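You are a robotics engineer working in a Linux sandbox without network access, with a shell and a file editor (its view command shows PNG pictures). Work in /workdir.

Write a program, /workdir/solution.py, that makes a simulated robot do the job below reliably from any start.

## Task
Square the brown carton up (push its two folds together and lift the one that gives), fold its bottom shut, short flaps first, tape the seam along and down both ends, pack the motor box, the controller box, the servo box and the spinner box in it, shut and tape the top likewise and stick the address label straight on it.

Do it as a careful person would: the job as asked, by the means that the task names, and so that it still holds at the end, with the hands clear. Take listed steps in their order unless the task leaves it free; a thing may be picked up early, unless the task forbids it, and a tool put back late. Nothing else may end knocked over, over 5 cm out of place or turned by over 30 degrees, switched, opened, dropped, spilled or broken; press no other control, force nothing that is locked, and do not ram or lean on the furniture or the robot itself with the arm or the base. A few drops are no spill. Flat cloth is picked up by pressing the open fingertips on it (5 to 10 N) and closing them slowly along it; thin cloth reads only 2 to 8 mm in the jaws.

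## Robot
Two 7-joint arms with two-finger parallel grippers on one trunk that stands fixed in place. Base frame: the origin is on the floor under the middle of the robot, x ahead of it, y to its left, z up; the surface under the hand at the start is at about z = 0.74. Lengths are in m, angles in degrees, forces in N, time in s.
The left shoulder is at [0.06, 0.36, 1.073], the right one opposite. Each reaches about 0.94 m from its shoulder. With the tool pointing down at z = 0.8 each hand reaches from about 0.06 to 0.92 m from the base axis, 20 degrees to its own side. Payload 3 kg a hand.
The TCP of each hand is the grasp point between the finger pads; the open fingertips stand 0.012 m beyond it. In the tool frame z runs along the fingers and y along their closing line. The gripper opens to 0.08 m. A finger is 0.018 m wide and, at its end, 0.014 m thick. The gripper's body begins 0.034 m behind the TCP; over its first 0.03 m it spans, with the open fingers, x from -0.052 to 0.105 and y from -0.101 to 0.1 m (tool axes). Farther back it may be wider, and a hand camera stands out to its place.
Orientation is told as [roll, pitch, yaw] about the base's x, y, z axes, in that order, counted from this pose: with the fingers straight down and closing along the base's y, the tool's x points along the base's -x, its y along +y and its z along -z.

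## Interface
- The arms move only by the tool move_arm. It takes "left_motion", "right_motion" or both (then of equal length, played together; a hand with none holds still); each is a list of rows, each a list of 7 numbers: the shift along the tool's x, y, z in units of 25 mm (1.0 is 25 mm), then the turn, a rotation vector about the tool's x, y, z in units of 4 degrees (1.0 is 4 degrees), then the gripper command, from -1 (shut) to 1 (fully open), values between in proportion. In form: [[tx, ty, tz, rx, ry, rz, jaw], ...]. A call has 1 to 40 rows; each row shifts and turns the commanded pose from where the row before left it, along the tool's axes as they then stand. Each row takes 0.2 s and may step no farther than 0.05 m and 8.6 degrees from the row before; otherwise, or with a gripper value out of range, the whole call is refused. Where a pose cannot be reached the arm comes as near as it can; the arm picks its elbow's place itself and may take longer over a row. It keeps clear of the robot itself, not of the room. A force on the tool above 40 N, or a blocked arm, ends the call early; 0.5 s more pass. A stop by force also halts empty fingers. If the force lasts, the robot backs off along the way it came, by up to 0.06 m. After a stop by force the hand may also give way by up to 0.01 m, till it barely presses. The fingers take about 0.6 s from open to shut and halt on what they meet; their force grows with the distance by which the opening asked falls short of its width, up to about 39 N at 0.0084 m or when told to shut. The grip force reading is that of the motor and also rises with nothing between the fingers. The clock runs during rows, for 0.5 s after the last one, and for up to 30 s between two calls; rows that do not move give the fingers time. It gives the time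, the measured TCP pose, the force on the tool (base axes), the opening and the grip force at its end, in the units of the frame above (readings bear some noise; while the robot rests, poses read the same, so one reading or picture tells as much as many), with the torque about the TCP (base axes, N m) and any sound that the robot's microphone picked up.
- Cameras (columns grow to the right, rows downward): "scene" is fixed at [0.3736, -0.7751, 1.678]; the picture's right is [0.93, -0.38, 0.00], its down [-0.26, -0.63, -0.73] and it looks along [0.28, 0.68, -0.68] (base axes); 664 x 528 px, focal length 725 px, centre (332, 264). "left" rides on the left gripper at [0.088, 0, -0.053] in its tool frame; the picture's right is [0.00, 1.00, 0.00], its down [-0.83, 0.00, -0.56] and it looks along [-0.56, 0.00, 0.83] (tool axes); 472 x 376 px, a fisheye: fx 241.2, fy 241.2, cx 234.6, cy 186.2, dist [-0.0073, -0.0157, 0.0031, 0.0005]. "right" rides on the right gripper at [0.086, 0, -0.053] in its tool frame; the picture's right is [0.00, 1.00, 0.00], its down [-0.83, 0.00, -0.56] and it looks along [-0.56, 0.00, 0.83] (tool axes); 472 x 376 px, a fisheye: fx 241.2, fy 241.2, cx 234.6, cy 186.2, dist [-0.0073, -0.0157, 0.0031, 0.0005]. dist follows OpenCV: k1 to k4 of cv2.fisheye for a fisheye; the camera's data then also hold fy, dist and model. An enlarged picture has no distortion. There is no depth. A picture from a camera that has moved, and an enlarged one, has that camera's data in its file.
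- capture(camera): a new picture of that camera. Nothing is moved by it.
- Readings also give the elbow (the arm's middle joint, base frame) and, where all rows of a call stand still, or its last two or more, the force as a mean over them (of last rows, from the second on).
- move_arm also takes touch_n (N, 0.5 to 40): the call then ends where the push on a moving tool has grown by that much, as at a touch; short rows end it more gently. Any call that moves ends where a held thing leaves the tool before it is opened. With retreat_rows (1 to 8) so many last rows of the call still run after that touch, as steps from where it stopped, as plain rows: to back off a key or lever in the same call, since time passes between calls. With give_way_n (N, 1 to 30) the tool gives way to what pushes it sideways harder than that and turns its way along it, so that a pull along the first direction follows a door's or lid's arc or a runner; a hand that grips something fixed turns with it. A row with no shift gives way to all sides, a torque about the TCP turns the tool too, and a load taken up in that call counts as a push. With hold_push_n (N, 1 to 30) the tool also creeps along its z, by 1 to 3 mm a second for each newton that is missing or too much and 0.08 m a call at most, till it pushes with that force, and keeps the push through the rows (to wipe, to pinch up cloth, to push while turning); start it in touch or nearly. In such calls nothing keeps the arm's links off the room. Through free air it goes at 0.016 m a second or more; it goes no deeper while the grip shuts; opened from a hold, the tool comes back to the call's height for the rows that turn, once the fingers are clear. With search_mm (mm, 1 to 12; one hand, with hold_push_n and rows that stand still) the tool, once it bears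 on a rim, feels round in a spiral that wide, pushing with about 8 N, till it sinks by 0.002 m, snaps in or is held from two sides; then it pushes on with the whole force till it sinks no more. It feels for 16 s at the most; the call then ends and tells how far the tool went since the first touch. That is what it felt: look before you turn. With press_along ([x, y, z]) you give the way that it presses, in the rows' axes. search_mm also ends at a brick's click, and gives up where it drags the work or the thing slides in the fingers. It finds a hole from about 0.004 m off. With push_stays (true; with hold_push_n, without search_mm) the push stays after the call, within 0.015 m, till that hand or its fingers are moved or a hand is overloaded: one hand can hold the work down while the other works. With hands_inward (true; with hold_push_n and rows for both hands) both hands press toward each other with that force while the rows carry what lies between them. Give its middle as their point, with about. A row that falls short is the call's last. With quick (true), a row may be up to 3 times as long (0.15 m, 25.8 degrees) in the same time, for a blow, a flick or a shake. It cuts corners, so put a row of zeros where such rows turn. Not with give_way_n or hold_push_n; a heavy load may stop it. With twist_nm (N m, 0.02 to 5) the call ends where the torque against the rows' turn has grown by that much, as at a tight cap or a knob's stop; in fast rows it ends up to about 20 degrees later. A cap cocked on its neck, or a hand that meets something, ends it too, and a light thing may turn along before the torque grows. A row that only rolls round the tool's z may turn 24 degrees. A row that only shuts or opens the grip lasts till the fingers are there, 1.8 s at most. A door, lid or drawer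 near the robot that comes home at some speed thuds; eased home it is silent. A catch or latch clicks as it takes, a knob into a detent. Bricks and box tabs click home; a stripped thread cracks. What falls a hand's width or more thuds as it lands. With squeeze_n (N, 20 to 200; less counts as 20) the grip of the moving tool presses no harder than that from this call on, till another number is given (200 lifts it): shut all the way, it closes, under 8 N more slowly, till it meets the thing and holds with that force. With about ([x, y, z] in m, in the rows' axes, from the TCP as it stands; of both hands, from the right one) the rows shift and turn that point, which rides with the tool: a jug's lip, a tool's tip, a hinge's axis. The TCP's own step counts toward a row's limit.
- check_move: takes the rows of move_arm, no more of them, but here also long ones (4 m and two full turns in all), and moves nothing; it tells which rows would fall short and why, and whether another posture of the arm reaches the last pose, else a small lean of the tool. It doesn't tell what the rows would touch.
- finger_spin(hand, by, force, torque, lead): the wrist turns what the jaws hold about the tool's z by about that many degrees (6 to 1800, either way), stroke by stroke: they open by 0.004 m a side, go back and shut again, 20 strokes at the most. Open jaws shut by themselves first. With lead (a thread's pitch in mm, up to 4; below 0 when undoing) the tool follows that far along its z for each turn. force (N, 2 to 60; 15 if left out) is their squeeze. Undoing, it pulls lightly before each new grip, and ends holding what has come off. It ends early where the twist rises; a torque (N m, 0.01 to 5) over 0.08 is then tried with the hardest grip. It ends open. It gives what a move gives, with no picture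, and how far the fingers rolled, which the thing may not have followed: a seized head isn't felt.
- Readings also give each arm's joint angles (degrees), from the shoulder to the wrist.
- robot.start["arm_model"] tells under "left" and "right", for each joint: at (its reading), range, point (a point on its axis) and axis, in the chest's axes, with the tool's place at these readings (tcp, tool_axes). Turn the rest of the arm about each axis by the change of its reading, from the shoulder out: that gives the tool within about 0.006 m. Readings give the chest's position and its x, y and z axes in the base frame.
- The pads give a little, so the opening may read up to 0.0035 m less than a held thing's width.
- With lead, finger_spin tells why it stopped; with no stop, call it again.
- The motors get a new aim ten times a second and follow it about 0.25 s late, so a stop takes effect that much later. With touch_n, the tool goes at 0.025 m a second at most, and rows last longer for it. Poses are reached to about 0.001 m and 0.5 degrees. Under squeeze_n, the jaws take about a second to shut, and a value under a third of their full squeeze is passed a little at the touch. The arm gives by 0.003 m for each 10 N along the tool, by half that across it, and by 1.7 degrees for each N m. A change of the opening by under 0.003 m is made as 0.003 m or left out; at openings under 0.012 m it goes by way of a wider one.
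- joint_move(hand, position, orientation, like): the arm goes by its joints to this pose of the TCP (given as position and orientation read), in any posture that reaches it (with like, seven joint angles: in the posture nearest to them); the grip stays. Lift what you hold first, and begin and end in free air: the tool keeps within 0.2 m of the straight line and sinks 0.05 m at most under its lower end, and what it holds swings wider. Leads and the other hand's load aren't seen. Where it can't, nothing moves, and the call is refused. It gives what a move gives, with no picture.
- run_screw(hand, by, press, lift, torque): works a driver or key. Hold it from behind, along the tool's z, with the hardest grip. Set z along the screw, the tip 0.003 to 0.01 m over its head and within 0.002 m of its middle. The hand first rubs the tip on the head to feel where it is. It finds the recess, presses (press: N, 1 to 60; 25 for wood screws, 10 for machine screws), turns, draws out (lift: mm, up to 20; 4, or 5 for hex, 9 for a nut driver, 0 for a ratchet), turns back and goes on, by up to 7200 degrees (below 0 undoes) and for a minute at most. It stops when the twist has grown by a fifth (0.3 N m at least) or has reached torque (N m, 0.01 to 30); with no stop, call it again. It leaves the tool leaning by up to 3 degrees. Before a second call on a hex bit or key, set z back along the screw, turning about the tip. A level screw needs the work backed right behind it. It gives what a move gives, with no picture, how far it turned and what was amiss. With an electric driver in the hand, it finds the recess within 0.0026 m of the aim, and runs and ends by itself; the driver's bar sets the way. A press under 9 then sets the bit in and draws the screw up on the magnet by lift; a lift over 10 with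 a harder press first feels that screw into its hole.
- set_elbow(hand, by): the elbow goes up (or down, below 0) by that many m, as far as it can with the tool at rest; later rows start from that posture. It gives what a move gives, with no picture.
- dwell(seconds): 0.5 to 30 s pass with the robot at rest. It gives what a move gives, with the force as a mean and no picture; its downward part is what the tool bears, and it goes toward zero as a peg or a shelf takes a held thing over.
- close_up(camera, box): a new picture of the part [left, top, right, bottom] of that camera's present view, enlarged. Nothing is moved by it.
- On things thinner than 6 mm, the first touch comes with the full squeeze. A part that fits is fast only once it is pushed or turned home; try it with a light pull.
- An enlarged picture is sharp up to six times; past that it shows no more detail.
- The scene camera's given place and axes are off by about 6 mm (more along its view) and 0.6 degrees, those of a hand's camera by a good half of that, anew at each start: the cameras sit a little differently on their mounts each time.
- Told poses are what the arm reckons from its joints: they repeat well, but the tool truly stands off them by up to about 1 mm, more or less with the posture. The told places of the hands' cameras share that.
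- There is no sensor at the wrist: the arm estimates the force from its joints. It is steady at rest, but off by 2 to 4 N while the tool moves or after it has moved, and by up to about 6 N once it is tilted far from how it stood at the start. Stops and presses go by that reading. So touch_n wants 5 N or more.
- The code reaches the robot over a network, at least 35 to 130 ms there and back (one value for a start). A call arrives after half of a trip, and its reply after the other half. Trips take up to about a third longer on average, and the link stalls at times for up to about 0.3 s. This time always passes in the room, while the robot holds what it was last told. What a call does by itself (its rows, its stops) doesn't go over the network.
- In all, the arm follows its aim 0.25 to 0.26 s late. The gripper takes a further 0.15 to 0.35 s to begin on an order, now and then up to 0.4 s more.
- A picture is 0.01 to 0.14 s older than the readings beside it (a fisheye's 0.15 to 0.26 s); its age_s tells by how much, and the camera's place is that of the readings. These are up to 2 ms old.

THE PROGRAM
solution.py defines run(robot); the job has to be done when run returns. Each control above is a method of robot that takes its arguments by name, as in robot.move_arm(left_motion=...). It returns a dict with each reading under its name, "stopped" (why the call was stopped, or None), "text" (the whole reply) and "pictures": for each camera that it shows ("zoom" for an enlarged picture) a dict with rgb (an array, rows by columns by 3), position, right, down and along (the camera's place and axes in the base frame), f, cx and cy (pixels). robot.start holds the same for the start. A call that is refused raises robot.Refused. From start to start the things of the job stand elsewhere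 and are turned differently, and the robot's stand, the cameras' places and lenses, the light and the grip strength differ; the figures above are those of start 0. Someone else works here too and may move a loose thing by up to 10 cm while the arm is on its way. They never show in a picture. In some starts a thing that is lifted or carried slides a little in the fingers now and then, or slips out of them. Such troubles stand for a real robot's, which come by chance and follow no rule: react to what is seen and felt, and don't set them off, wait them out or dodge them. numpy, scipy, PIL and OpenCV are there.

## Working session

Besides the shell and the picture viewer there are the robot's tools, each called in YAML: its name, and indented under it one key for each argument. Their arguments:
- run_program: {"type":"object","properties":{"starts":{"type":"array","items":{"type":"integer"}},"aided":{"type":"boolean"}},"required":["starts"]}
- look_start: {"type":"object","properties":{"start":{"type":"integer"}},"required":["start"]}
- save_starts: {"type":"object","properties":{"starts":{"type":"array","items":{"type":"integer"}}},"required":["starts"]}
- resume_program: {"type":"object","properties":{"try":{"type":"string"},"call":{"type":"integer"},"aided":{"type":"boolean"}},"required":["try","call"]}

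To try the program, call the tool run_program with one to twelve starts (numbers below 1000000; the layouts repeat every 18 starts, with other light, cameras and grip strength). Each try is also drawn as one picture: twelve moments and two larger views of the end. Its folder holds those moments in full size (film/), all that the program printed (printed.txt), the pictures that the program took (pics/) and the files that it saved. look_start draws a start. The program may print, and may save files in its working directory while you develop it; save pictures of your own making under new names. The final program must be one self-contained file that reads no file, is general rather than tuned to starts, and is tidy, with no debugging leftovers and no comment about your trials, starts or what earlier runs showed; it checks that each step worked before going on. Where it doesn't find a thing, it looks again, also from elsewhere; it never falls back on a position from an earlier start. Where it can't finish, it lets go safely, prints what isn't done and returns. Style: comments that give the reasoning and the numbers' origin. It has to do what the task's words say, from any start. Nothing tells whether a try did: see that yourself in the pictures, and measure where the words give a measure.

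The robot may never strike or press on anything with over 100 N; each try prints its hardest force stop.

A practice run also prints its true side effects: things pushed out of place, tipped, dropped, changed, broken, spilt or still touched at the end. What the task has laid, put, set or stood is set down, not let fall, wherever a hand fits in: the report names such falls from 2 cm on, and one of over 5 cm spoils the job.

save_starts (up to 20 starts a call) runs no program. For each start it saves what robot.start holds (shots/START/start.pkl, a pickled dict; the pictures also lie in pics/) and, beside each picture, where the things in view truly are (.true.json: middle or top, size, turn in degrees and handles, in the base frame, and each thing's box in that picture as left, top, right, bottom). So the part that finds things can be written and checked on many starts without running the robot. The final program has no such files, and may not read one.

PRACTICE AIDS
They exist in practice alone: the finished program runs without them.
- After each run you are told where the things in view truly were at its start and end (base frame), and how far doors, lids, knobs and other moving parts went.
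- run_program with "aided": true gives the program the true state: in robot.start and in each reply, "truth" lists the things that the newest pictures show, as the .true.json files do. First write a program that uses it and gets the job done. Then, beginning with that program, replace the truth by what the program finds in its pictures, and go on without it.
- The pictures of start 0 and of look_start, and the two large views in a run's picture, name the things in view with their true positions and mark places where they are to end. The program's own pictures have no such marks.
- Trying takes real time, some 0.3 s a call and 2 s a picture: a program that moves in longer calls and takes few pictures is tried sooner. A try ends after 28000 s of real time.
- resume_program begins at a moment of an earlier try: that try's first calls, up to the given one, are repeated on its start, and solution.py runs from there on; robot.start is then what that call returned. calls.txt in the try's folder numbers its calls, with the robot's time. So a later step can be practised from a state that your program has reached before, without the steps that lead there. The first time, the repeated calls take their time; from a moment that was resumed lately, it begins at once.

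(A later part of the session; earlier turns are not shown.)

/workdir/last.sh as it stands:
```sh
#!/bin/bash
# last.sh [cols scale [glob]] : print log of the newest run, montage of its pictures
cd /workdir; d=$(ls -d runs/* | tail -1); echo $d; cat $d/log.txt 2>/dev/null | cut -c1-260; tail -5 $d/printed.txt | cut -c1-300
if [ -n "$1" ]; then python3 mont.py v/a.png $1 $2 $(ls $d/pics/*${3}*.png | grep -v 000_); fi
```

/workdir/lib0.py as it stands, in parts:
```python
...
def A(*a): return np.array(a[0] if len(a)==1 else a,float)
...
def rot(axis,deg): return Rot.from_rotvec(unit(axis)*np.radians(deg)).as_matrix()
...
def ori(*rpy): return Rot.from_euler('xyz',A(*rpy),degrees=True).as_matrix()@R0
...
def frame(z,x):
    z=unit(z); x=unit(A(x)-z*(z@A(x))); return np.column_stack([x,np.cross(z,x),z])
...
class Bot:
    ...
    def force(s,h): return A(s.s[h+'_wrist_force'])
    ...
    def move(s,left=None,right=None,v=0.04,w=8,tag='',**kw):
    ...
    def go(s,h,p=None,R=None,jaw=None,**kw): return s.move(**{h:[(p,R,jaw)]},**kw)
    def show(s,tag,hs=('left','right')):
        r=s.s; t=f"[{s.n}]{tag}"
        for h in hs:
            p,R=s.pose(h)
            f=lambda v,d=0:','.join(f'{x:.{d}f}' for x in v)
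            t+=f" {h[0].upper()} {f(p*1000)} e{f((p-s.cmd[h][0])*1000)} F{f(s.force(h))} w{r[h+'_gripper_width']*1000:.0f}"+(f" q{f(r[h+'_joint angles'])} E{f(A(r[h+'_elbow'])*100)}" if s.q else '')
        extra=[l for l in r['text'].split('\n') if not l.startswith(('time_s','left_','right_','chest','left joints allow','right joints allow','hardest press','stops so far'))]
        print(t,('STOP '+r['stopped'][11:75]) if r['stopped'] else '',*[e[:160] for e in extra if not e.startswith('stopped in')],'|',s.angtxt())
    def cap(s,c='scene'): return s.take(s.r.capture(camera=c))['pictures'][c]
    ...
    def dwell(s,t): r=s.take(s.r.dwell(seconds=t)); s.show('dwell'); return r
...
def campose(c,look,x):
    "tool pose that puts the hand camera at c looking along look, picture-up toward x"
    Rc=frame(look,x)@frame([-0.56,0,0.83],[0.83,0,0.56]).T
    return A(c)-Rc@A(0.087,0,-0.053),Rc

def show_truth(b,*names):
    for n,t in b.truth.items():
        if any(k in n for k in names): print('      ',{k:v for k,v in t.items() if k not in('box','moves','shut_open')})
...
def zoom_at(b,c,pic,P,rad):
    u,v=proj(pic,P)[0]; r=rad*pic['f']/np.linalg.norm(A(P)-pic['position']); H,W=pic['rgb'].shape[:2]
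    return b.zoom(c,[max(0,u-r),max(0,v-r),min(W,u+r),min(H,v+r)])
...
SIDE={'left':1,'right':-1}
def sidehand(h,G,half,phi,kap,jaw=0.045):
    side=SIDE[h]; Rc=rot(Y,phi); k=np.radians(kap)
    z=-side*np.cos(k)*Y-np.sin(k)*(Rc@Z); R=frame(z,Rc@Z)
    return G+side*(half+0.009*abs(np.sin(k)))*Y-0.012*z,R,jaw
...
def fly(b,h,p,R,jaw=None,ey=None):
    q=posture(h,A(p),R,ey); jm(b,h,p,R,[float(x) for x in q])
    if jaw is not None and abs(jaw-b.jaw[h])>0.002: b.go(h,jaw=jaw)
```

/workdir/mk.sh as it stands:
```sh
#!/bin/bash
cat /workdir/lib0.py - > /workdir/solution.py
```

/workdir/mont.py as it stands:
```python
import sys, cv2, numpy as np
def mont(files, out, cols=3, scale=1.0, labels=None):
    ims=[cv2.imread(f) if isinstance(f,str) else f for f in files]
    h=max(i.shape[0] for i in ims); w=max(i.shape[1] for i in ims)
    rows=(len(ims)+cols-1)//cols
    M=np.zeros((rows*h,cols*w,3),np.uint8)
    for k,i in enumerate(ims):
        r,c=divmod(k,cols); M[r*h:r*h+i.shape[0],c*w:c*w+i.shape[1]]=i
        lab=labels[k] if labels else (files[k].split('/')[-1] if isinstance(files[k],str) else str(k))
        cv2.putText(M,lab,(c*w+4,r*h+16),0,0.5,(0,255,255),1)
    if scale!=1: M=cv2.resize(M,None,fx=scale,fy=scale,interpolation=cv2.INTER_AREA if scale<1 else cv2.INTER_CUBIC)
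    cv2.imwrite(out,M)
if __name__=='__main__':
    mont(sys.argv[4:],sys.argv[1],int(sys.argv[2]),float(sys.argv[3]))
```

resume_program:
  try: "036_start15"
  call: 191
  aided: true

```text
start 15: the program ran to its end; ended at 314 s after 18 calls; force stops 0; side effects: none; picture: runs/037_start15/film.png
truly, at the start (base frame, m): brown carton middle [0.557, -0.014, 0.742], turned -97.0 degrees; motor box middle [0.553, 0.176, 0.759], turned 133.0 degrees; brown carton inside top [0.515, -0.009, 0.818], turned -97.0 degrees; controller box middle [0.615, 0.366, 0.752], turned 172.0 degrees; servo box middle [0.74, 0.17, 0.755], turned 126.0 degrees; spinner box middle [0.753, 0.278, 0.76], turned 90.0 degrees; address label middle [0.868, 0.314, 0.815], turned -92.0 degrees; brown carton back wall middle [0.538, -0.163, 0.751], turned to 178.0 degrees (shut 90.0, open 0.0); brown carton back top flap middle [0.624, -0.174, 0.751], turned to 0.0 degrees (shut 90.0, open 0.0); brown carton back bottom flap middle [0.452, -0.152, 0.751], turned to 0.0 degrees (shut 90.0, open 0.0); brown carton front top flap middle [0.643, -0.025, 0.742], turned to 0.0 degrees (shut 90.0, open 0.0); brown carton left wall middle [0.561, 0.021, 0.748], turned to 2.0 degrees (shut 90.0, open 0.0); brown carton front bottom flap middle [0.471, -0.003, 0.742], turned to 0.0 degrees (shut 90.0, open 0.0); brown carton left top flap middle [0.643, 0.01, 0.748], turned to 0.0 degrees (shut 90.0, open 0.0); brown carton left bottom flap middle [0.48, 0.031, 0.748], turned to 0.0 degrees (shut 90.0, open 0.0); red tape gun middle [0.641, -0.413, 0.769], turned 35.0 degrees
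truly, at the end (base frame, m): brown carton middle [0.596, -0.124, 0.79], turned -180.0 degrees; motor box middle [0.553, 0.176, 0.759], turned 133.0 degrees; brown carton inside top [0.596, -0.048, 0.748], turned -180.0 degrees; controller box middle [0.615, 0.366, 0.752], turned 172.0 degrees; servo box middle [0.74, 0.17, 0.755], turned 126.0 degrees; spinner box middle [0.753, 0.278, 0.76], turned 90.0 degrees; address label middle [0.868, 0.314, 0.815], turned -92.0 degrees; brown carton front top flap middle [0.596, -0.124, 0.876], turned to 0.3 degrees (shut 90.0, open 0.0); brown carton back top flap middle [0.589, 0.029, 0.876], turned to 0.8 degrees (shut 90.0, open 0.0); brown carton back wall middle [0.589, 0.029, 0.79], turned to 92.5 degrees (shut 90.0, open 0.0); brown carton right top flap middle [0.481, -0.048, 0.872], turned to -0.0 degrees (shut 90.0, open 0.0); brown carton left top flap middle [0.704, -0.047, 0.872], turned to 0.0 degrees (shut 90.0, open 0.0); red tape gun middle [0.642, -0.414, 0.769], turned 35.0 degrees; brown carton front bottom flap middle [0.596, -0.086, 0.742], turned to 90.2 degrees (shut 90.0, open 0.0); brown carton back bottom flap middle [0.589, -0.009, 0.742], turned to 90.1 degrees (shut 90.0, open 0.0); brown carton right wall middle [0.481, -0.048, 0.79], turned to 87.5 degrees (shut 90.0, open 0.0)
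truly, parts that move: brown carton back wall turns from 90 (shut) to 0 (open) degrees: 178 at the start, 92.5 to 178 on the way, 92.5 at the end; brown carton back top flap turns from 90 (shut) to 0 (open) degrees: 0 at the start, 0 to 0.9 on the way, 0.8 at the end; brown carton back bottom flap turns from 90 (shut) to 0 (open) degrees: 0 at the start, 0 to 90.3 on the way, 90.1 at the end; brown carton front top flap turns from 90 (shut) to 0 (open) degrees: 0 at the start, 0 to 0.3 on the way, 0.3 at the end; brown carton left wall turns from 90 (shut) to 0 (open) degrees: 2 at the start, 2 to 87.5 on the way, 87.5 at the end; brown carton front bottom flap turns from 90 (shut) to 0 (open) degrees: 0 at the start, 0 to 90.3 on the way, 90.2 at the end; brown carton left top flap turns from 90 (shut) to 0 (open) degrees: 0 at the start, 0 to 0 on the way, 0 at the end; brown carton left bottom flap turns from 90 (shut) to 0 (open) degrees: 0 at the start, 0 to 90 on the way, 89.9 at the end
```

```bash
cd /workdir; ./last.sh 3 0.7
```

```text
runs/037_start15
[1] L 589,148,1069 e0,0,-0 F1,-2,0 w80 q9,2,2,123,53,59,71 E15,34,139  | kb=90 fb=90 lb=90 lw=88 rb=90 C=590,-124,864,y1,t90
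[2]jm L 591,126,1050 e0,0,0 F-0,-2,2 w80 q30,6,-19,123,68,63,-119 E17,33,138  | 
[3]jm R 591,-221,1051 e0,0,0 F-1,-0,-0 w60 q24,5,-25,124,62,71,-124 E16,-35,138  | 
[4] L 592,86,852 e1,-0,1 F2,-1,3 w70 q34,30,-19,119,89,60,-141 E26,26,131 R 591,-181,851 e0,-0,0 F-0,-1,-0 w70 q27,29,-23,122,82,66,-145 E27,-29,131  | 
[5] L 592,50,852 e1,-0,1 F0,-2,1 w70 q36,31,-17,117,91,57,-139 E26,24,130 R 591,-145,850 e-0,0,-0 F-1,-2,-0 w70 q31,30,-22,122,85,64,-144 E27,-27,131  | 
[6] L 593,46,851 e2,4,1 F2,6,2 w69 q36,32,-16,117,91,57,-139 E26,24,130 R 592,-140,851 e1,-4,-0 F-3,-11,0 w70 q31,30,-22,121,85,64,-143 E27,-27,131  | C=590,-124,864,y0,t90
[8] L 593,45,927 e2,4,-0 F2,5,0 w69 q37,22,-17,119,84,56,-131 E23,26,134 R 592,-141,926 e1,-4,-1 F-2,-10,-3 w70 q32,20,-23,124,78,63,-135 E23,-29,135  | kt=1 C=590,-125,939,y0,t90
[9] L 597,45,923 e2,4,-1 F1,8,2 w69 q27,34,-16,107,83,86,-93 E29,27,129 R 595,-140,923 e1,-4,-0 F-2,-8,-2 w70 q22,34,-22,109,77,94,-98 E29,-30,129  | C=605,-125,936,y0,t90
[10] L 593,42,918 e2,4,-2 F2,6,-1 w70 q22,34,-10,118,105,88,-60 E29,28,129 R 592,-138,920 e1,-5,-1 F-0,-10,1 w70 q18,33,-18,120,98,97,-62 E30,-31,129  | C=614,-125,922,y169,t90
[11] L 589,45,922 e1,4,-1 F2,4,0 w70 q26,22,-6,127,114,60,-17 E24,28,134 R 588,-140,923 e1,-4,-1 F1,-8,-1 w70 q23,19,-16,132,106,68,-16 E23,-31,134  | C=610,-125,906,y180,t90
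[12] L 592,45,926 e1,4,0 F1,5,0 w70 q28,22,-9,120,86,58,45 E24,28,133 R 592,-141,925 e1,-5,-1 F-1,-9,-1 w70 q26,20,-19,124,82,66,42 E24,-30,134  | C=594,-125,894,y180,t90
[14] L 592,44,820 e2,3,-1 F0,6,2 w70 q26,36,-6,115,93,57,35 E29,26,128 R 592,-141,820 e1,-5,-1 F0,-10,-0 w70 q24,34,-16,119,88,66,31 E29,-28,129  | C=596,-125,791,y180,t90
[15] L 592,51,821 e1,-0,0 F1,-3,2 w70 q25,36,-6,115,93,58,34 E29,26,128 R 591,-146,820 e-0,0,-1 F0,0,-1 w70 q23,34,-16,120,88,67,31 E29,-28,129  | C=596,-124,790,y-180,t90
[16] L 591,96,821 e-0,-0,0 F1,-3,2 w70 q23,34,-10,118,91,62,32 E29,28,129 R 591,-191,820 e-0,0,-1 F-1,1,-1 w70 q20,34,-18,120,85,70,30 E30,-30,129  | 
[17] L 591,136,1020 e0,-0,-1 F0,-1,1 w70 q22,9,-14,125,74,65,53 E19,33,137 R 591,-231,1020 e-0,0,-1 F-0,-0,-1 w70 q21,9,-24,125,68,74,49 E19,-35,137  | 
       {'name': 'brown carton', 'centre': [0.596, -0.124, 0.79], 'size': [0.22, 0.096, 0.004], 'yaw': -180.0, 'tilt': 90, 'foot_top_z': [0.742, 0.838]}
       {'name': 'motor box', 'centre': [0.553, 0.176, 0.759], 'size': [0.052, 0.085, 0.038], 'yaw': 133.0, 'tilt': 0, 'foot_top_z': [0.74, 0.778]}
       {'name': 'brown carton inside', 'top': [0.596, -0.048, 0.748], 'size': [0.208, 0.138], 'yaw': -180.0}
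       {'name': 'controller box', 'centre': [0.615, 0.366, 0.752], 'size': [0.045, 0.095, 0.024], 'yaw': 172.0, 'tilt': 0, 'foot_top_z': [0.74, 0.764]}
       {'name': 'servo box', 'centre': [0.74, 0.17, 0.755], 'size': [0.048, 0.062, 0.03], 'yaw': 126.0, 'tilt': 0, 'foot_top_z': [0.74, 0.77]}
       {'name': 'address label', 'centre': [0.868, 0.314, 0.815], 'size': [0.06, 0.09, 0.0], 'yaw': -92.0, 'tilt': 0, 'foot_top_z': [0.814, 0.816]}
       {'name': 'brown carton front top flap', 'centre': [0.596, -0.124, 0.876], 'handles': [[0.596, -0.124, 0.906]], 'axis': [-1.0, 0.0, 0.0], 'pivot': [0.596, -0.124, 0.838], 'now': 0.3}
       {'name': 'brown carton back top flap', 'centre': [0.589, 0.029, 0.876], 'handles': [[0.589, 0.028, 0.906]], 'axis': [1.0, 0.0, 0.0], 'pivot': [0.589, 0.029, 0.838], 'now': 0.8}
       {'name': 'brown carton back wall', 'centre': [0.589, 0.029, 0.79], 'axis': [0.0, 0.0, -1.0], 'pivot': [0.479, 0.027, 0.79], 'now': 92.5}
       {'name': 'brown carton right top flap', 'centre': [0.481, -0.048, 0.872], 'handles': [[0.481, -0.048, 0.902]], 'axis': [-0.04, 1.0, 0.0], 'pivot': [0.481, -0.048, 0.834], 'now': -0.0}
       {'name': 'brown carton left top flap', 'centre': [0.704, -0.047, 0.872], 'handles': [[0.704, -0.047, 0.902]], 'axis': [0.04, -1.0, 0.0], 'pivot': [0.704, -0.047, 0.834], 'now': 0.0}
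       {'name': 'brown carton front bottom flap', 'centre': [0.596, -0.086, 0.742], 'handles': [[0.631, -0.056, 0.742]], 'axis': [1.0, 0.0, 0.0], 'pivot': [0.596, -0.124, 0.742], 'now': 90.2}
       {'name': 'brown carton back bottom flap', 'centre': [0.589, -0.009, 0.742], 'handles': [[0.554, -0.039, 0.742]], 'axis': [-1.0, 0.0, 0.0], 'pivot': [0.589, 0.029, 0.742], 'now': 90.1}
       {'name': 'brown carton right wall', 'centre': [0.481, -0.048, 0.79], 'axis': [0.0, 0.0, -1.0], 'pivot': [0.486, -0.123, 0.79], 'now': 87.5}
       {'name': 'brown carton left wall', 'centre': [0.704, -0.047, 0.79], 'axis': [0.0, 0.0, -1.0], 'pivot': [0.699, 0.028, 0.79], 'now': 87.5}
```

```bash
cd /workdir
./mk.sh <<'E'
def run(robot):
    b=Bot(robot); b.q=False
    M=A(0.5925,-0.0475,0.838)
    def low(h,u,z,k=45,jaw=0.08):
        R=sidehand(h,M,0,0,k)[1]
        return M+SIDE[h]*(0.0752-u)*Y+z*Z-R@A(-0.009,0,0.012),R,jaw
    b.move(**{h:[low(h,0.033,0.11),low(h,0.033,0.054)] for h in SIDE},v=0.03)
    for u,z in((0.021,0.054),(-0.0045,0.049),(-0.032,0.034),(-0.05,0.018),(-0.055,0.002)):
        b.move(**{h:[low(h,u,z)] for h in SIDE},v=0.01)
    b.cap('scene')
    b.move(**{h:[low(h,-0.045,0.03),low(h,-0.03,0.08),low(h,-0.1,0.2)] for h in SIDE},v=0.02)
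    fly(b,'right',A(0.45,-0.4,1.1),ori(0,0,0))
    b.cap('scene')
    T={'motor box':(0.553,0.176,133,0.038),'controller box':(0.615,0.366,172,0.024),'servo box':(0.74,0.17,126+90,0.030),'spinner box':(0.753,0.278,90,0.040)}
    plan=[('motor box',0.052,-0.030,0.028,15,0.747),('servo box',0.062,0.047,-0.013,30,0.747),('controller box',0.045,-0.0255,0.025,15,0.785),('spinner box',0.044,0.051,-0.005,20,0.777)]
    for n,w,yc,off,tau,z0 in plan:
        x,y,yaw,H=T[n]; l=rot(Z,yaw)@Y
        def hand(c,l):
            R=frame(-Z*np.cos(np.radians(tau))+l*np.sin(np.radians(tau)),l)
            return c+off*l+(H-0.006)*Z,R
        c=A(x,y,0.74)
        if l@A(0.5,-1,0)<0: l=-l
        p,R=hand(c,l)
        b.q=True
        fly(b,'left',p+0.25*Z,R,0.08); b.q=False
        b.go('left',p+0.04*Z); b.go('left',p,v=0.01); b.go('left',jaw=0,squeeze_n=25); b.go('left',p+0.25*Z)
        p,R=hand(A(M[0],M[1]-yc,z0),-Y)
        fly(b,'left',A(p[0],p[1],1.02),R)
        s=np.sign(yc)*0.007*Y
        b.go('left',p+s+(0.825-z0)*Z,v=0.02); b.go('left',p+(0.822-z0)*Z,v=0.005); b.go('left',p+0.008*Z,v=0.01); b.go('left',p-0.004*Z,v=0.005,touch_n=6)
        b.cap('left'); b.go('left',jaw=min(0.08,w+0.016)); b.go('left',A(p[0],p[1],1.02),v=0.02)
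        b.cap('left'); show_truth(b,n)
    b.cap('scene')
E
```

```text
(no output)
```

resume_program:
  try: "037_start15"
  call: 209
  aided: true

```text
start 15: the program ran to its end; ended at 432 s after 70 calls; force stops 0; side effects: none; picture: runs/038_start15/film.png
truly, at the start (base frame, m): brown carton middle [0.557, -0.014, 0.742], turned -97.0 degrees; motor box middle [0.553, 0.176, 0.759], turned 133.0 degrees; brown carton inside top [0.515, -0.009, 0.818], turned -97.0 degrees; controller box middle [0.615, 0.366, 0.752], turned 172.0 degrees; servo box middle [0.74, 0.17, 0.755], turned 126.0 degrees; spinner box middle [0.753, 0.278, 0.76], turned 90.0 degrees; address label middle [0.868, 0.314, 0.815], turned -92.0 degrees; brown carton back wall middle [0.538, -0.163, 0.751], turned to 178.0 degrees (shut 90.0, open 0.0); brown carton back top flap middle [0.624, -0.174, 0.751], turned to 0.0 degrees (shut 90.0, open 0.0); brown carton back bottom flap middle [0.452, -0.152, 0.751], turned to 0.0 degrees (shut 90.0, open 0.0); brown carton front top flap middle [0.643, -0.025, 0.742], turned to 0.0 degrees (shut 90.0, open 0.0); brown carton left wall middle [0.561, 0.021, 0.748], turned to 2.0 degrees (shut 90.0, open 0.0); brown carton front bottom flap middle [0.471, -0.003, 0.742], turned to 0.0 degrees (shut 90.0, open 0.0); brown carton left top flap middle [0.643, 0.01, 0.748], turned to 0.0 degrees (shut 90.0, open 0.0); brown carton left bottom flap middle [0.48, 0.031, 0.748], turned to 0.0 degrees (shut 90.0, open 0.0); red tape gun middle [0.641, -0.413, 0.769], turned 35.0 degrees
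truly, at the end (base frame, m): brown carton middle [0.596, -0.124, 0.79], turned -180.0 degrees; motor box middle [0.593, -0.017, 0.763], turned 180.0 degrees; controller box middle [0.592, -0.024, 0.794], turned 180.0 degrees; servo box middle [0.593, -0.097, 0.759], turned 90.0 degrees; spinner box middle [0.592, -0.1, 0.794], turned 0.0 degrees; address label middle [0.868, 0.314, 0.815], turned -92.0 degrees; brown carton front top flap middle [0.596, -0.151, 0.866], turned to -43.3 degrees (shut 90.0, open 0.0); brown carton right top flap middle [0.48, -0.048, 0.872], turned to -1.0 degrees (shut 90.0, open 0.0); brown carton left top flap middle [0.704, -0.047, 0.872], turned to 0.0 degrees (shut 90.0, open 0.0); brown carton back top flap middle [0.589, 0.055, 0.866], turned to -43.1 degrees (shut 90.0, open 0.0); brown carton right wall middle [0.481, -0.048, 0.79], turned to 87.5 degrees (shut 90.0, open 0.0); brown carton left wall middle [0.704, -0.047, 0.79], turned to 87.5 degrees (shut 90.0, open 0.0); brown carton back wall middle [0.589, 0.029, 0.79], turned to 92.5 degrees (shut 90.0, open 0.0); brown carton front bottom flap middle [0.596, -0.086, 0.742], turned to 90.1 degrees (shut 90.0, open 0.0); brown carton left bottom flap middle [0.666, -0.049, 0.746], turned to 89.8 degrees (shut 90.0, open 0.0); brown carton right bottom flap middle [0.519, -0.046, 0.746], turned to 89.8 degrees (shut 90.0, open 0.0)
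truly, parts that move: brown carton back wall turns from 90 (shut) to 0 (open) degrees: 178 at the start, 92.5 to 178 on the way, 92.5 at the end; brown carton back top flap turns from 90 (shut) to 0 (open) degrees: 0 at the start, -87.7 to 1.3 on the way, -43.1 at the end; brown carton back bottom flap turns from 90 (shut) to 0 (open) degrees: 0 at the start, 0 to 90.3 on the way, 90.1 at the end; brown carton front top flap turns from 90 (shut) to 0 (open) degrees: 0 at the start, -87.8 to 0.3 on the way, -43.3 at the end; brown carton left wall turns from 90 (shut) to 0 (open) degrees: 2 at the start, 2 to 87.5 on the way, 87.5 at the end; brown carton front bottom flap turns from 90 (shut) to 0 (open) degrees: 0 at the start, 0 to 90.3 on the way, 90.1 at the end; brown carton left top flap turns from 90 (shut) to 0 (open) degrees: 0 at the start, 0 to 0 on the way, 0 at the end; brown carton left bottom flap turns from 90 (shut) to 0 (open) degrees: 0 at the start, 0 to 89.9 on the way, 89.8 at the end
```

```bash
cd /workdir; ./last.sh 4 0.7
```

```text
runs/038_start15
[1] L 593,-4,909 e0,-1,2 F1,-2,1 w80 R 593,-91,908 e0,1,1 F-0,0,-0 w80  | kb=90 kt=1 fb=90 lw=88 C=596,-124,790,y-180,t90
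[2] L 593,8,908 e0,-1,1 F1,-3,1 w80 R 593,-103,908 e0,1,1 F0,1,-1 w80  | kt=-1 ft=-1
[3] L 592,32,904 e-0,-2,2 F1,-8,6 w80 R 593,-127,904 e0,3,2 F0,5,2 w80  | kt=-20 ft=-20
[4] L 592,59,888 e-0,-3,1 F1,-8,4 w79 R 593,-154,888 e0,3,1 F-1,5,2 w80  | kt=-44 ft=-44
[5] L 593,77,873 e0,-3,2 F-0,-7,5 w80 R 593,-172,873 e1,3,2 F-1,4,4 w80  | kt=-68 ft=-69
[6] L 593,83,857 e0,-2,2 F1,-6,7 w80 R 593,-178,857 e1,2,2 F-1,2,5 w80  | kt=-88 ft=-88
[8] L 593,130,1053 e1,0,0 F-0,-3,1 w80 R 593,-224,1053 e0,0,0 F0,-0,-1 w80  | kt=-43 ft=-43
[9]jm R 449,-400,1100 e0,0,0 F1,-0,-0 w80  | rb=90
[11]jm L 533,156,1022 e0,0,0 F0,-0,2 w80 q29,1,-10,124,15,63,54 E14,33,139  | 
[12] L 532,158,812 e-1,1,-0 F-1,-0,2 w80  | lb=90
[13] L 531,158,772 e-1,1,-0 F0,-2,2 w80  | 
[14] L 531,158,772 e-1,1,-0 F0,-2,2 w51  | 
[15] L 532,158,1021 e-0,1,-1 F-0,-2,0 w51  | 
[16]jm L 592,-46,1020 e0,0,0 F-0,0,-0 w51  | 
[17] L 593,-52,857 e1,0,0 F1,-1,-1 w51  | 
[18] L 593,-45,854 e0,1,-0 F-0,-2,-1 w51  | 
[19] L 593,-45,787 e0,1,0 F0,-2,2 w51  | 
[20] L 593,-45,775 e0,1,0 F-0,-2,2 w51  | 
[22] L 593,-45,775 e0,1,0 F-1,-2,2 w68  | 
[23] L 592,-46,1020 e-0,-0,0 F-0,-1,-1 w68  | 
       {'name': 'motor box', 'centre': [0.593, -0.017, 0.763], 'size': [0.052, 0.085, 0.038], 'yaw': 180.0, 'tilt': 0, 'foot_top_z': [0.743, 0.782]}
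[25]jm L 732,180,1014 e0,0,0 F-1,-4,1 w68 q24,20,-12,106,41,37,109 E24,30,134  | 
[26] L 733,180,1014 e0,-0,-1 F-0,-3,1 w80 q24,21,-12,106,41,36,109 E24,30,134  | 
[27] L 732,180,805 e-1,-0,1 F0,-2,1 w80  | 
[28] L 732,181,764 e-0,1,0 F-0,-1,1 w80  | 
[29] L 732,181,764 e-1,0,0 F-0,-2,2 w61  | 
[30] L 732,181,1013 e-0,0,-1 F0,-2,-0 w61  | 
[31]jm L 593,-80,1019 e0,0,0 F2,-2,1 w61  | 
[32] L 592,-75,850 e-1,-0,1 F0,-1,1 w61  | 
[33] L 592,-82,847 e-1,-1,1 F1,-2,1 w61  | 
[34] L 592,-82,780 e-1,-1,1 F1,-3,1 w61  | 
[35] L 594,-82,770 e1,-1,3 F1,-1,-0 w61  the left wrist leant on something, up to 13 N | 
[37] L 592,-83,770 e0,-1,3 F-0,-0,1 w78  the left wrist leant on something, up to 13 N | 
[38] L 591,-83,1020 e-1,-1,0 F-1,-2,-0 w78  the left wrist leant on something, up to 10 N | rt=-1
       {'name': 'servo box', 'centre': [0.593, -0.097, 0.759], 'size': [0.048, 0.062, 0.03], 'yaw': 90.0, 'tilt': 0, 'foot_top_z': [0.743, 0.774]}
[40]jm L 612,340,1008 e0,0,0 F0,-2,2 w78 q-0,6,-2,120,18,57,70 E18,36,138  | 
[41] L 611,342,1008 e-0,1,0 F0,-2,1 w78 q-0,6,-2,120,18,57,70 E18,36,138  | 
[42] L 611,342,798 e-0,0,0 F-0,-2,1 w78  | 
[43] L 611,343,758 e-0,2,-0 F-0,-2,1 w78  | 
[44] L 611,343,758 e-1,2,-0 F-0,-2,1 w44  | 
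[45] L 611,343,1007 e-1,2,-1 F1,-2,1 w44  | 
[46]jm L 592,-47,1020 e0,0,0 F0,-1,1 w44  | 
[47] L 592,-54,843 e-1,0,0 F-0,-2,2 w44  | 
[48] L 592,-47,840 e-0,-0,1 F0,-2,2 w44  | 
[49] L 591,-48,811 e-1,-1,0 F-0,-3,2 w44  | 
[50] L 592,-47,799 e-1,-0,0 F-1,-3,2 w44  | 
[52] L 592,-47,799 e-1,-0,0 F-1,-3,2 w61  | 
[53] L 593,-47,1020 e0,0,-0 F0,-2,0 w61  | 
       {'name': 'controller box', 'centre': [0.592, -0.023, 0.794], 'size': [0.045, 0.095, 0.024], 'yaw': 180.0, 'tilt': 0, 'foot_top_z': [0.781, 0.806]}
[55]jm L 748,278,1024 e0,0,0 F1,-2,-1 w61 q4,19,3,107,-6,34,-169 E24,34,135  | 
[56] L 748,278,1024 e0,0,0 F1,-2,-1 w80 q4,19,3,107,-6,34,-169 E24,34,135  | 
[57] L 748,278,815 e-0,0,1 F-2,-1,1 w80  | 
[58] L 748,279,774 e-0,1,0 F1,-2,0 w80  | 
[59] L 748,279,774 e-0,1,0 F1,-2,-0 w43  | 
[60] L 747,278,1024 e-1,0,-0 F1,-1,-0 w43  | 
[61]jm L 593,-93,1020 e0,0,0 F2,-0,0 w43  | 
[62] L 592,-88,859 e-1,-2,0 F-0,-1,2 w43  | 
[63] L 592,-94,856 e-1,-1,-0 F0,1,2 w43  | 
[64] L 591,-95,819 e-1,-2,-0 F-2,-2,1 w43  | 
[65] L 592,-95,808 e-1,-1,1 F-0,-0,2 w43  | 
[67] L 592,-95,807 e-1,-1,0 F-1,-1,3 w60  | ft=-44
[68] L 592,-95,1020 e-1,-2,0 F0,-2,0 w60  | ft=-43
       {'name': 'spinner box', 'centre': [0.592, -0.1, 0.794], 'size': [0.044, 0.044, 0.04], 'yaw': 0.0, 'tilt': 0, 'foot_top_z': [0.773, 0.814]}
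```

View /workdir/v/a.png

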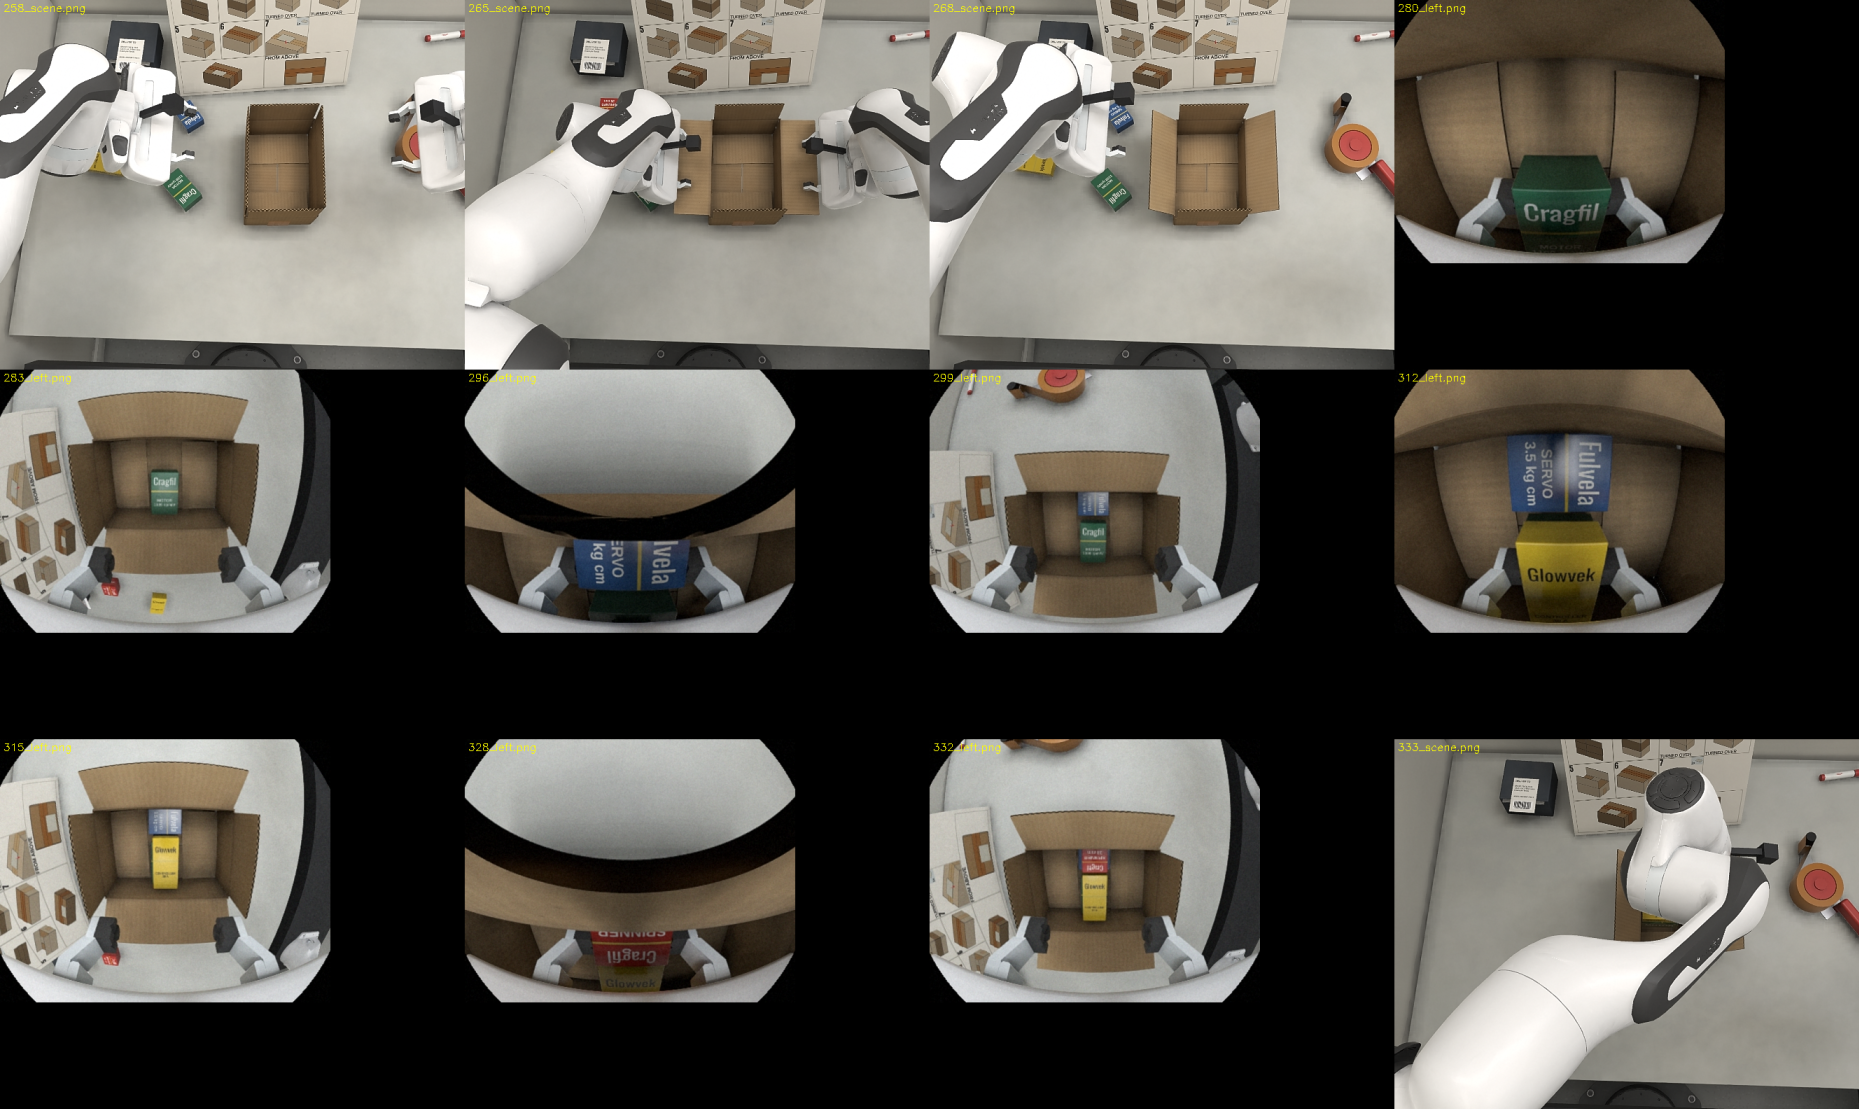

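```bash
cd /workdir
./mk.sh <<'E'
def run(robot):
    b=Bot(robot); b.q=True
    b.show('')
    P=A(0.50,-0.03,0.91)
    fly(b,'right',*campose(P+A(-0.12,-0.22,0.08),A(0.12,0.22,-0.08),Z))
    pic=b.cap('right'); zoom_at(b,'right',pic,P,0.12)
    sc=b.cap('scene'); zoom_at(b,'scene',sc,P,0.15)
E
```

```text
(no output)
```

resume_program:
  try: "038_start15"
  call: 244
  aided: true

```text
start 15: the program ran to its end; ended at 373 s after 5 calls; force stops 0; side effects: parcel motor is still touched; parcel servo is still touched; parcel right top is still touched; picture: runs/039_start15/film.png
truly, at the start (base frame, m): brown carton middle [0.557, -0.014, 0.742], turned -97.0 degrees; motor box middle [0.553, 0.176, 0.759], turned 133.0 degrees; brown carton inside top [0.515, -0.009, 0.818], turned -97.0 degrees; controller box middle [0.615, 0.366, 0.752], turned 172.0 degrees; servo box middle [0.74, 0.17, 0.755], turned 126.0 degrees; spinner box middle [0.753, 0.278, 0.76], turned 90.0 degrees; address label middle [0.868, 0.314, 0.815], turned -92.0 degrees; brown carton back wall middle [0.538, -0.163, 0.751], turned to 178.0 degrees (shut 90.0, open 0.0); brown carton back top flap middle [0.624, -0.174, 0.751], turned to 0.0 degrees (shut 90.0, open 0.0); brown carton back bottom flap middle [0.452, -0.152, 0.751], turned to 0.0 degrees (shut 90.0, open 0.0); brown carton front top flap middle [0.643, -0.025, 0.742], turned to 0.0 degrees (shut 90.0, open 0.0); brown carton left wall middle [0.561, 0.021, 0.748], turned to 2.0 degrees (shut 90.0, open 0.0); brown carton front bottom flap middle [0.471, -0.003, 0.742], turned to 0.0 degrees (shut 90.0, open 0.0); brown carton left top flap middle [0.643, 0.01, 0.748], turned to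 0.0 degrees (shut 90.0, open 0.0); brown carton left bottom flap middle [0.48, 0.031, 0.748], turned to 0.0 degrees (shut 90.0, open 0.0); red tape gun middle [0.641, -0.413, 0.769], turned 35.0 degrees
truly, at the end (base frame, m): brown carton middle [0.595, -0.124, 0.79], turned 180.0 degrees; motor box middle [0.593, -0.017, 0.762], turned 179.0 degrees; controller box middle [0.615, 0.366, 0.752], turned 172.0 degrees; servo box middle [0.592, -0.096, 0.759], turned 90.0 degrees; spinner box middle [0.753, 0.278, 0.76], turned 90.0 degrees; address label middle [0.868, 0.314, 0.815], turned -92.0 degrees; brown carton front bottom flap middle [0.595, -0.086, 0.742], turned to 90.1 degrees (shut 90.0, open 0.0); brown carton left bottom flap middle [0.666, -0.049, 0.746], turned to 89.8 degrees (shut 90.0, open 0.0); brown carton right bottom flap middle [0.518, -0.045, 0.746], turned to 89.8 degrees (shut 90.0, open 0.0); brown carton back wall middle [0.589, 0.03, 0.79], turned to 92.5 degrees (shut 90.0, open 0.0); brown carton right wall middle [0.48, -0.047, 0.79], turned to 87.5 degrees (shut 90.0, open 0.0); brown carton front top flap middle [0.595, -0.15, 0.866], turned to -43.3 degrees (shut 90.0, open 0.0); brown carton left wall middle [0.704, -0.047, 0.79], turned to 87.5 degrees (shut 90.0, open 0.0); brown carton left top flap middle [0.704, -0.047, 0.872], turned to 0.0 degrees (shut 90.0, open 0.0); brown carton right top flap middle [0.478, -0.047, 0.872], turned to -2.9 degrees (shut 90.0, open 0.0); brown carton back top flap middle [0.589, 0.056, 0.866], turned to -43.2 degrees (shut 90.0, open 0.0)
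truly, parts that move: brown carton back wall turns from 90 (shut) to 0 (open) degrees: 178 at the start, 92.5 to 178 on the way, 92.5 at the end; brown carton back top flap turns from 90 (shut) to 0 (open) degrees: 0 at the start, -87.7 to 0.8 on the way, -43.2 at the end; brown carton back bottom flap turns from 90 (shut) to 0 (open) degrees: 0 at the start, 0 to 90.1 on the way, 90.1 at the end; brown carton front top flap turns from 90 (shut) to 0 (open) degrees: 0 at the start, -87.8 to 0.3 on the way, -43.3 at the end; brown carton left wall turns from 90 (shut) to 0 (open) degrees: 2 at the start, 2 to 87.5 on the way, 87.5 at the end; brown carton front bottom flap turns from 90 (shut) to 0 (open) degrees: 0 at the start, 0 to 90.2 on the way, 90.1 at the end; brown carton left top flap turns from 90 (shut) to 0 (open) degrees: 0 at the start, 0 to 0 on the way, 0 at the end; brown carton left bottom flap turns from 90 (shut) to 0 (open) degrees: 0 at the start, 0 to 89.9 on the way, 89.8 at the end
```

```bash
cd /workdir; ./last.sh 2 1 zoom
```

```text
runs/039_start15
[0] L 594,-82,771 e0,0,0 F1,-1,-0 w61 q32,47,7,100,53,24,79 E30,20,123 R 450,-400,1100 e0,0,0 F1,-2,-1 w80 q-6,-29,-0,143,-0,66,-6 E-2,-35,139  the left wrist leant on something, up to 13 N | kb=90 fb=90 ft=-43 lb=90 lw=88 rb=90 C=596,-124,790,y-180,t90
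[1]jm R 416,-184,922 e0,0,0 F-1,-0,2 w80 q-6,22,1,162,112,107,-3 E25,-38,134  the left wrist leant on something, up to 13 N | C=595,-124,790,y180,t90
```

View /workdir/v/a.png

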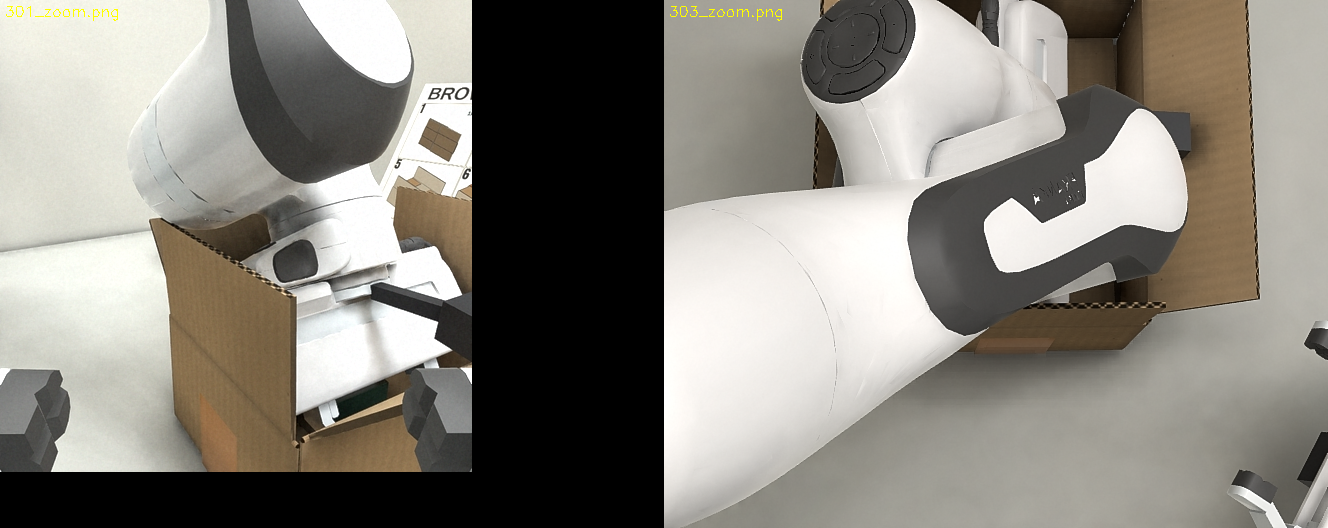

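```bash
cd /workdir
./mk.sh <<'E'
def run(robot):
    b=Bot(robot); b.q=True
    M=A(0.5915,-0.0475,0.834)
    S={'left':1,'right':-1}
    def P(h,u,z,j=0.08): return M+S[h]*(0.1115-u+0.04)*X+(z+0.012)*Z,ori(0,0,-90*S[h]),j
    fly(b,'left',*P('left',-0.035,0.2)); fly(b,'right',*P('right',-0.035,0.2))
    def at(u,z,j=0.08,**k): b.move(**{h:[P(h,u,z,j)] for h in SIDE},**k)
    at(-0.035,0.05); b.q=False
    for u,z in((0.0,0.05),(0.01,0.047),(0.02,0.04),(0.025,0.03),(0.025,0.003),(0.025,-0.011),(0.025,-0.022),(0.022,-0.03),(0.018,-0.03),(0.014,-0.03),(0.011,-0.03)):
        at(u,z,v=0.01)
        if b.s['stopped'] or abs(b.force('right')).max()>22: break
    b.cap('scene')
    at(0.025,-0.02,v=0.01); at(0.025,0.03,v=0.01); at(0,0.15); b.dwell(3); b.cap('scene'); b.dwell(20)
E
```

```text
(no output)
```

resume_program:
  try: "038_start15"
  call: 279
  aided: true

```text
start 15: the program crashed; ended at 432 s after 0 calls; force stops 0; side effects: none; picture: runs/040_start15/film.png
truly, at the start (base frame, m): brown carton middle [0.557, -0.014, 0.742], turned -97.0 degrees; motor box middle [0.553, 0.176, 0.759], turned 133.0 degrees; brown carton inside top [0.515, -0.009, 0.818], turned -97.0 degrees; controller box middle [0.615, 0.366, 0.752], turned 172.0 degrees; servo box middle [0.74, 0.17, 0.755], turned 126.0 degrees; spinner box middle [0.753, 0.278, 0.76], turned 90.0 degrees; address label middle [0.868, 0.314, 0.815], turned -92.0 degrees; brown carton back wall middle [0.538, -0.163, 0.751], turned to 178.0 degrees (shut 90.0, open 0.0); brown carton back top flap middle [0.624, -0.174, 0.751], turned to 0.0 degrees (shut 90.0, open 0.0); brown carton back bottom flap middle [0.452, -0.152, 0.751], turned to 0.0 degrees (shut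 90.0, open 0.0); brown carton front top flap middle [0.643, -0.025, 0.742], turned to 0.0 degrees (shut 90.0, open 0.0); brown carton left wall middle [0.561, 0.021, 0.748], turned to 2.0 degrees (shut 90.0, open 0.0); brown carton front bottom flap middle [0.471, -0.003, 0.742], turned to 0.0 degrees (shut 90.0, open 0.0); brown carton left top flap middle [0.643, 0.01, 0.748], turned to 0.0 degrees (shut 90.0, open 0.0); brown carton left bottom flap middle [0.48, 0.031, 0.748], turned to 0.0 degrees (shut 90.0, open 0.0); red tape gun middle [0.641, -0.413, 0.769], turned 35.0 degrees
truly, at the end (base frame, m): brown carton middle [0.596, -0.124, 0.79], turned -180.0 degrees; motor box middle [0.593, -0.017, 0.763], turned 180.0 degrees; brown carton inside top [0.596, -0.048, 0.748], turned -180.0 degrees; controller box middle [0.592, -0.024, 0.794], turned 180.0 degrees; servo box middle [0.593, -0.097, 0.759], turned 90.0 degrees; spinner box middle [0.592, -0.1, 0.794], turned 0.0 degrees; address label middle [0.868, 0.314, 0.815], turned -92.0 degrees; brown carton front top flap middle [0.596, -0.151, 0.866], turned to -43.3 degrees (shut 90.0, open 0.0); brown carton right top flap middle [0.48, -0.048, 0.872], turned to -1.0 degrees (shut 90.0, open 0.0); brown carton left top flap middle [0.704, -0.047, 0.872], turned to 0.0 degrees (shut 90.0, open 0.0); brown carton back top flap middle [0.589, 0.055, 0.866], turned to -43.1 degrees (shut 90.0, open 0.0); brown carton right wall middle [0.481, -0.048, 0.79], turned to 87.5 degrees (shut 90.0, open 0.0); brown carton left wall middle [0.704, -0.047, 0.79], turned to 87.5 degrees (shut 90.0, open 0.0); brown carton back wall middle [0.589, 0.029, 0.79], turned to 92.5 degrees (shut 90.0, open 0.0);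 brown carton front bottom flap middle [0.596, -0.086, 0.742], turned to 90.1 degrees (shut 90.0, open 0.0); brown carton left bottom flap middle [0.666, -0.049, 0.746], turned to 89.8 degrees (shut 90.0, open 0.0)
truly, parts that move: brown carton back wall turns from 90 (shut) to 0 (open) degrees: 178 at the start, 92.5 to 178 on the way, 92.5 at the end; brown carton back top flap turns from 90 (shut) to 0 (open) degrees: 0 at the start, -43.1 to 0 on the way, -43.1 at the end; brown carton back bottom flap turns from 90 (shut) to 0 (open) degrees: 0 at the start, 0 to 90.1 on the way, 90.1 at the end; brown carton front top flap turns from 90 (shut) to 0 (open) degrees: 0 at the start, -43.6 to 0 on the way, -43.3 at the end; brown carton left wall turns from 90 (shut) to 0 (open) degrees: 2 at the start, 2 to 87.5 on the way, 87.5 at the end; brown carton front bottom flap turns from 90 (shut) to 0 (open) degrees: 0 at the start, 0 to 90.2 on the way, 90.1 at the end; brown carton left top flap turns from 90 (shut) to 0 (open) degrees: 0 at the start, 0 to 0 on the way, 0 at the end; brown carton left bottom flap turns from 90 (shut) to 0 (open) degrees: 0 at the start, 0 to 89.8 on the way, 89.8 at the end
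Traceback (most recent call last):
  File "solution.py", line 160, in run
    fly(b,'left',*P('left',-0.035,0.2)); fly(b,'right',*P('right',-0.035,0.2))
    ~~~^^^^^^^^^^^^^^^^^^^^^^^^^^^^^^^^
  File "solution.py", line 153, in fly
    q=posture(h,A(p),R,ey); jm(b,h,p,R,[float(x) for x in q])
                                                          ^
TypeError: 'NoneType' object is not iterable
```

```bash
cd /workdir; ./last.sh 2 1 scene
```

```text
runs/040_start15
    ~~~^^^^^^^^^^^^^^^^^^^^^^^^^^^^^^^^
  File "solution.py", line 153, in fly
    q=posture(h,A(p),R,ey); jm(b,h,p,R,[float(x) for x in q])
                                                          ^
TypeError: 'NoneType' object is not iterable
```

```bash
cd /workdir; ./mk.sh <<'E'
def run(robot):
    b=Bot(robot); b.q=True
    M=A(0.5915,-0.0475,0.834)
    S={'left':-1,'right':1}
    def P(h,u,z,j=0.08): return M+S[h]*(0.1115-u+0.04)*X+(z+0.012)*Z,ori(0,0,90*S[h]),j
    fly(b,'left',*P('left',-0.03,0.15)); fly(b,'right',*P('right',-0.03,0.12))
    def at(u,z,j=0.08,**k): b.move(**{h:[P(h,u,z,j)] for h in SIDE},**k)
    at(-0.03,0.05); b.q=False
    for u,z in((0.0,0.05),(0.01,0.047),(0.02,0.04),(0.025,0.03),(0.025,0.003),(0.025,-0.011),(0.025,-0.022),(0.022,-0.03),(0.018,-0.03),(0.014,-0.03),(0.011,-0.03)):
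        at(u,z,v=0.01)
        if b.s['stopped'] or abs(b.force('right')).max()>22: break
    b.cap('scene')
    at(0.025,-0.02,v=0.01); at(0.025,0.03,v=0.01); at(0,0.12); b.dwell(3); b.cap('scene'); b.dwell(20)
E
```

```text
(no output)
```

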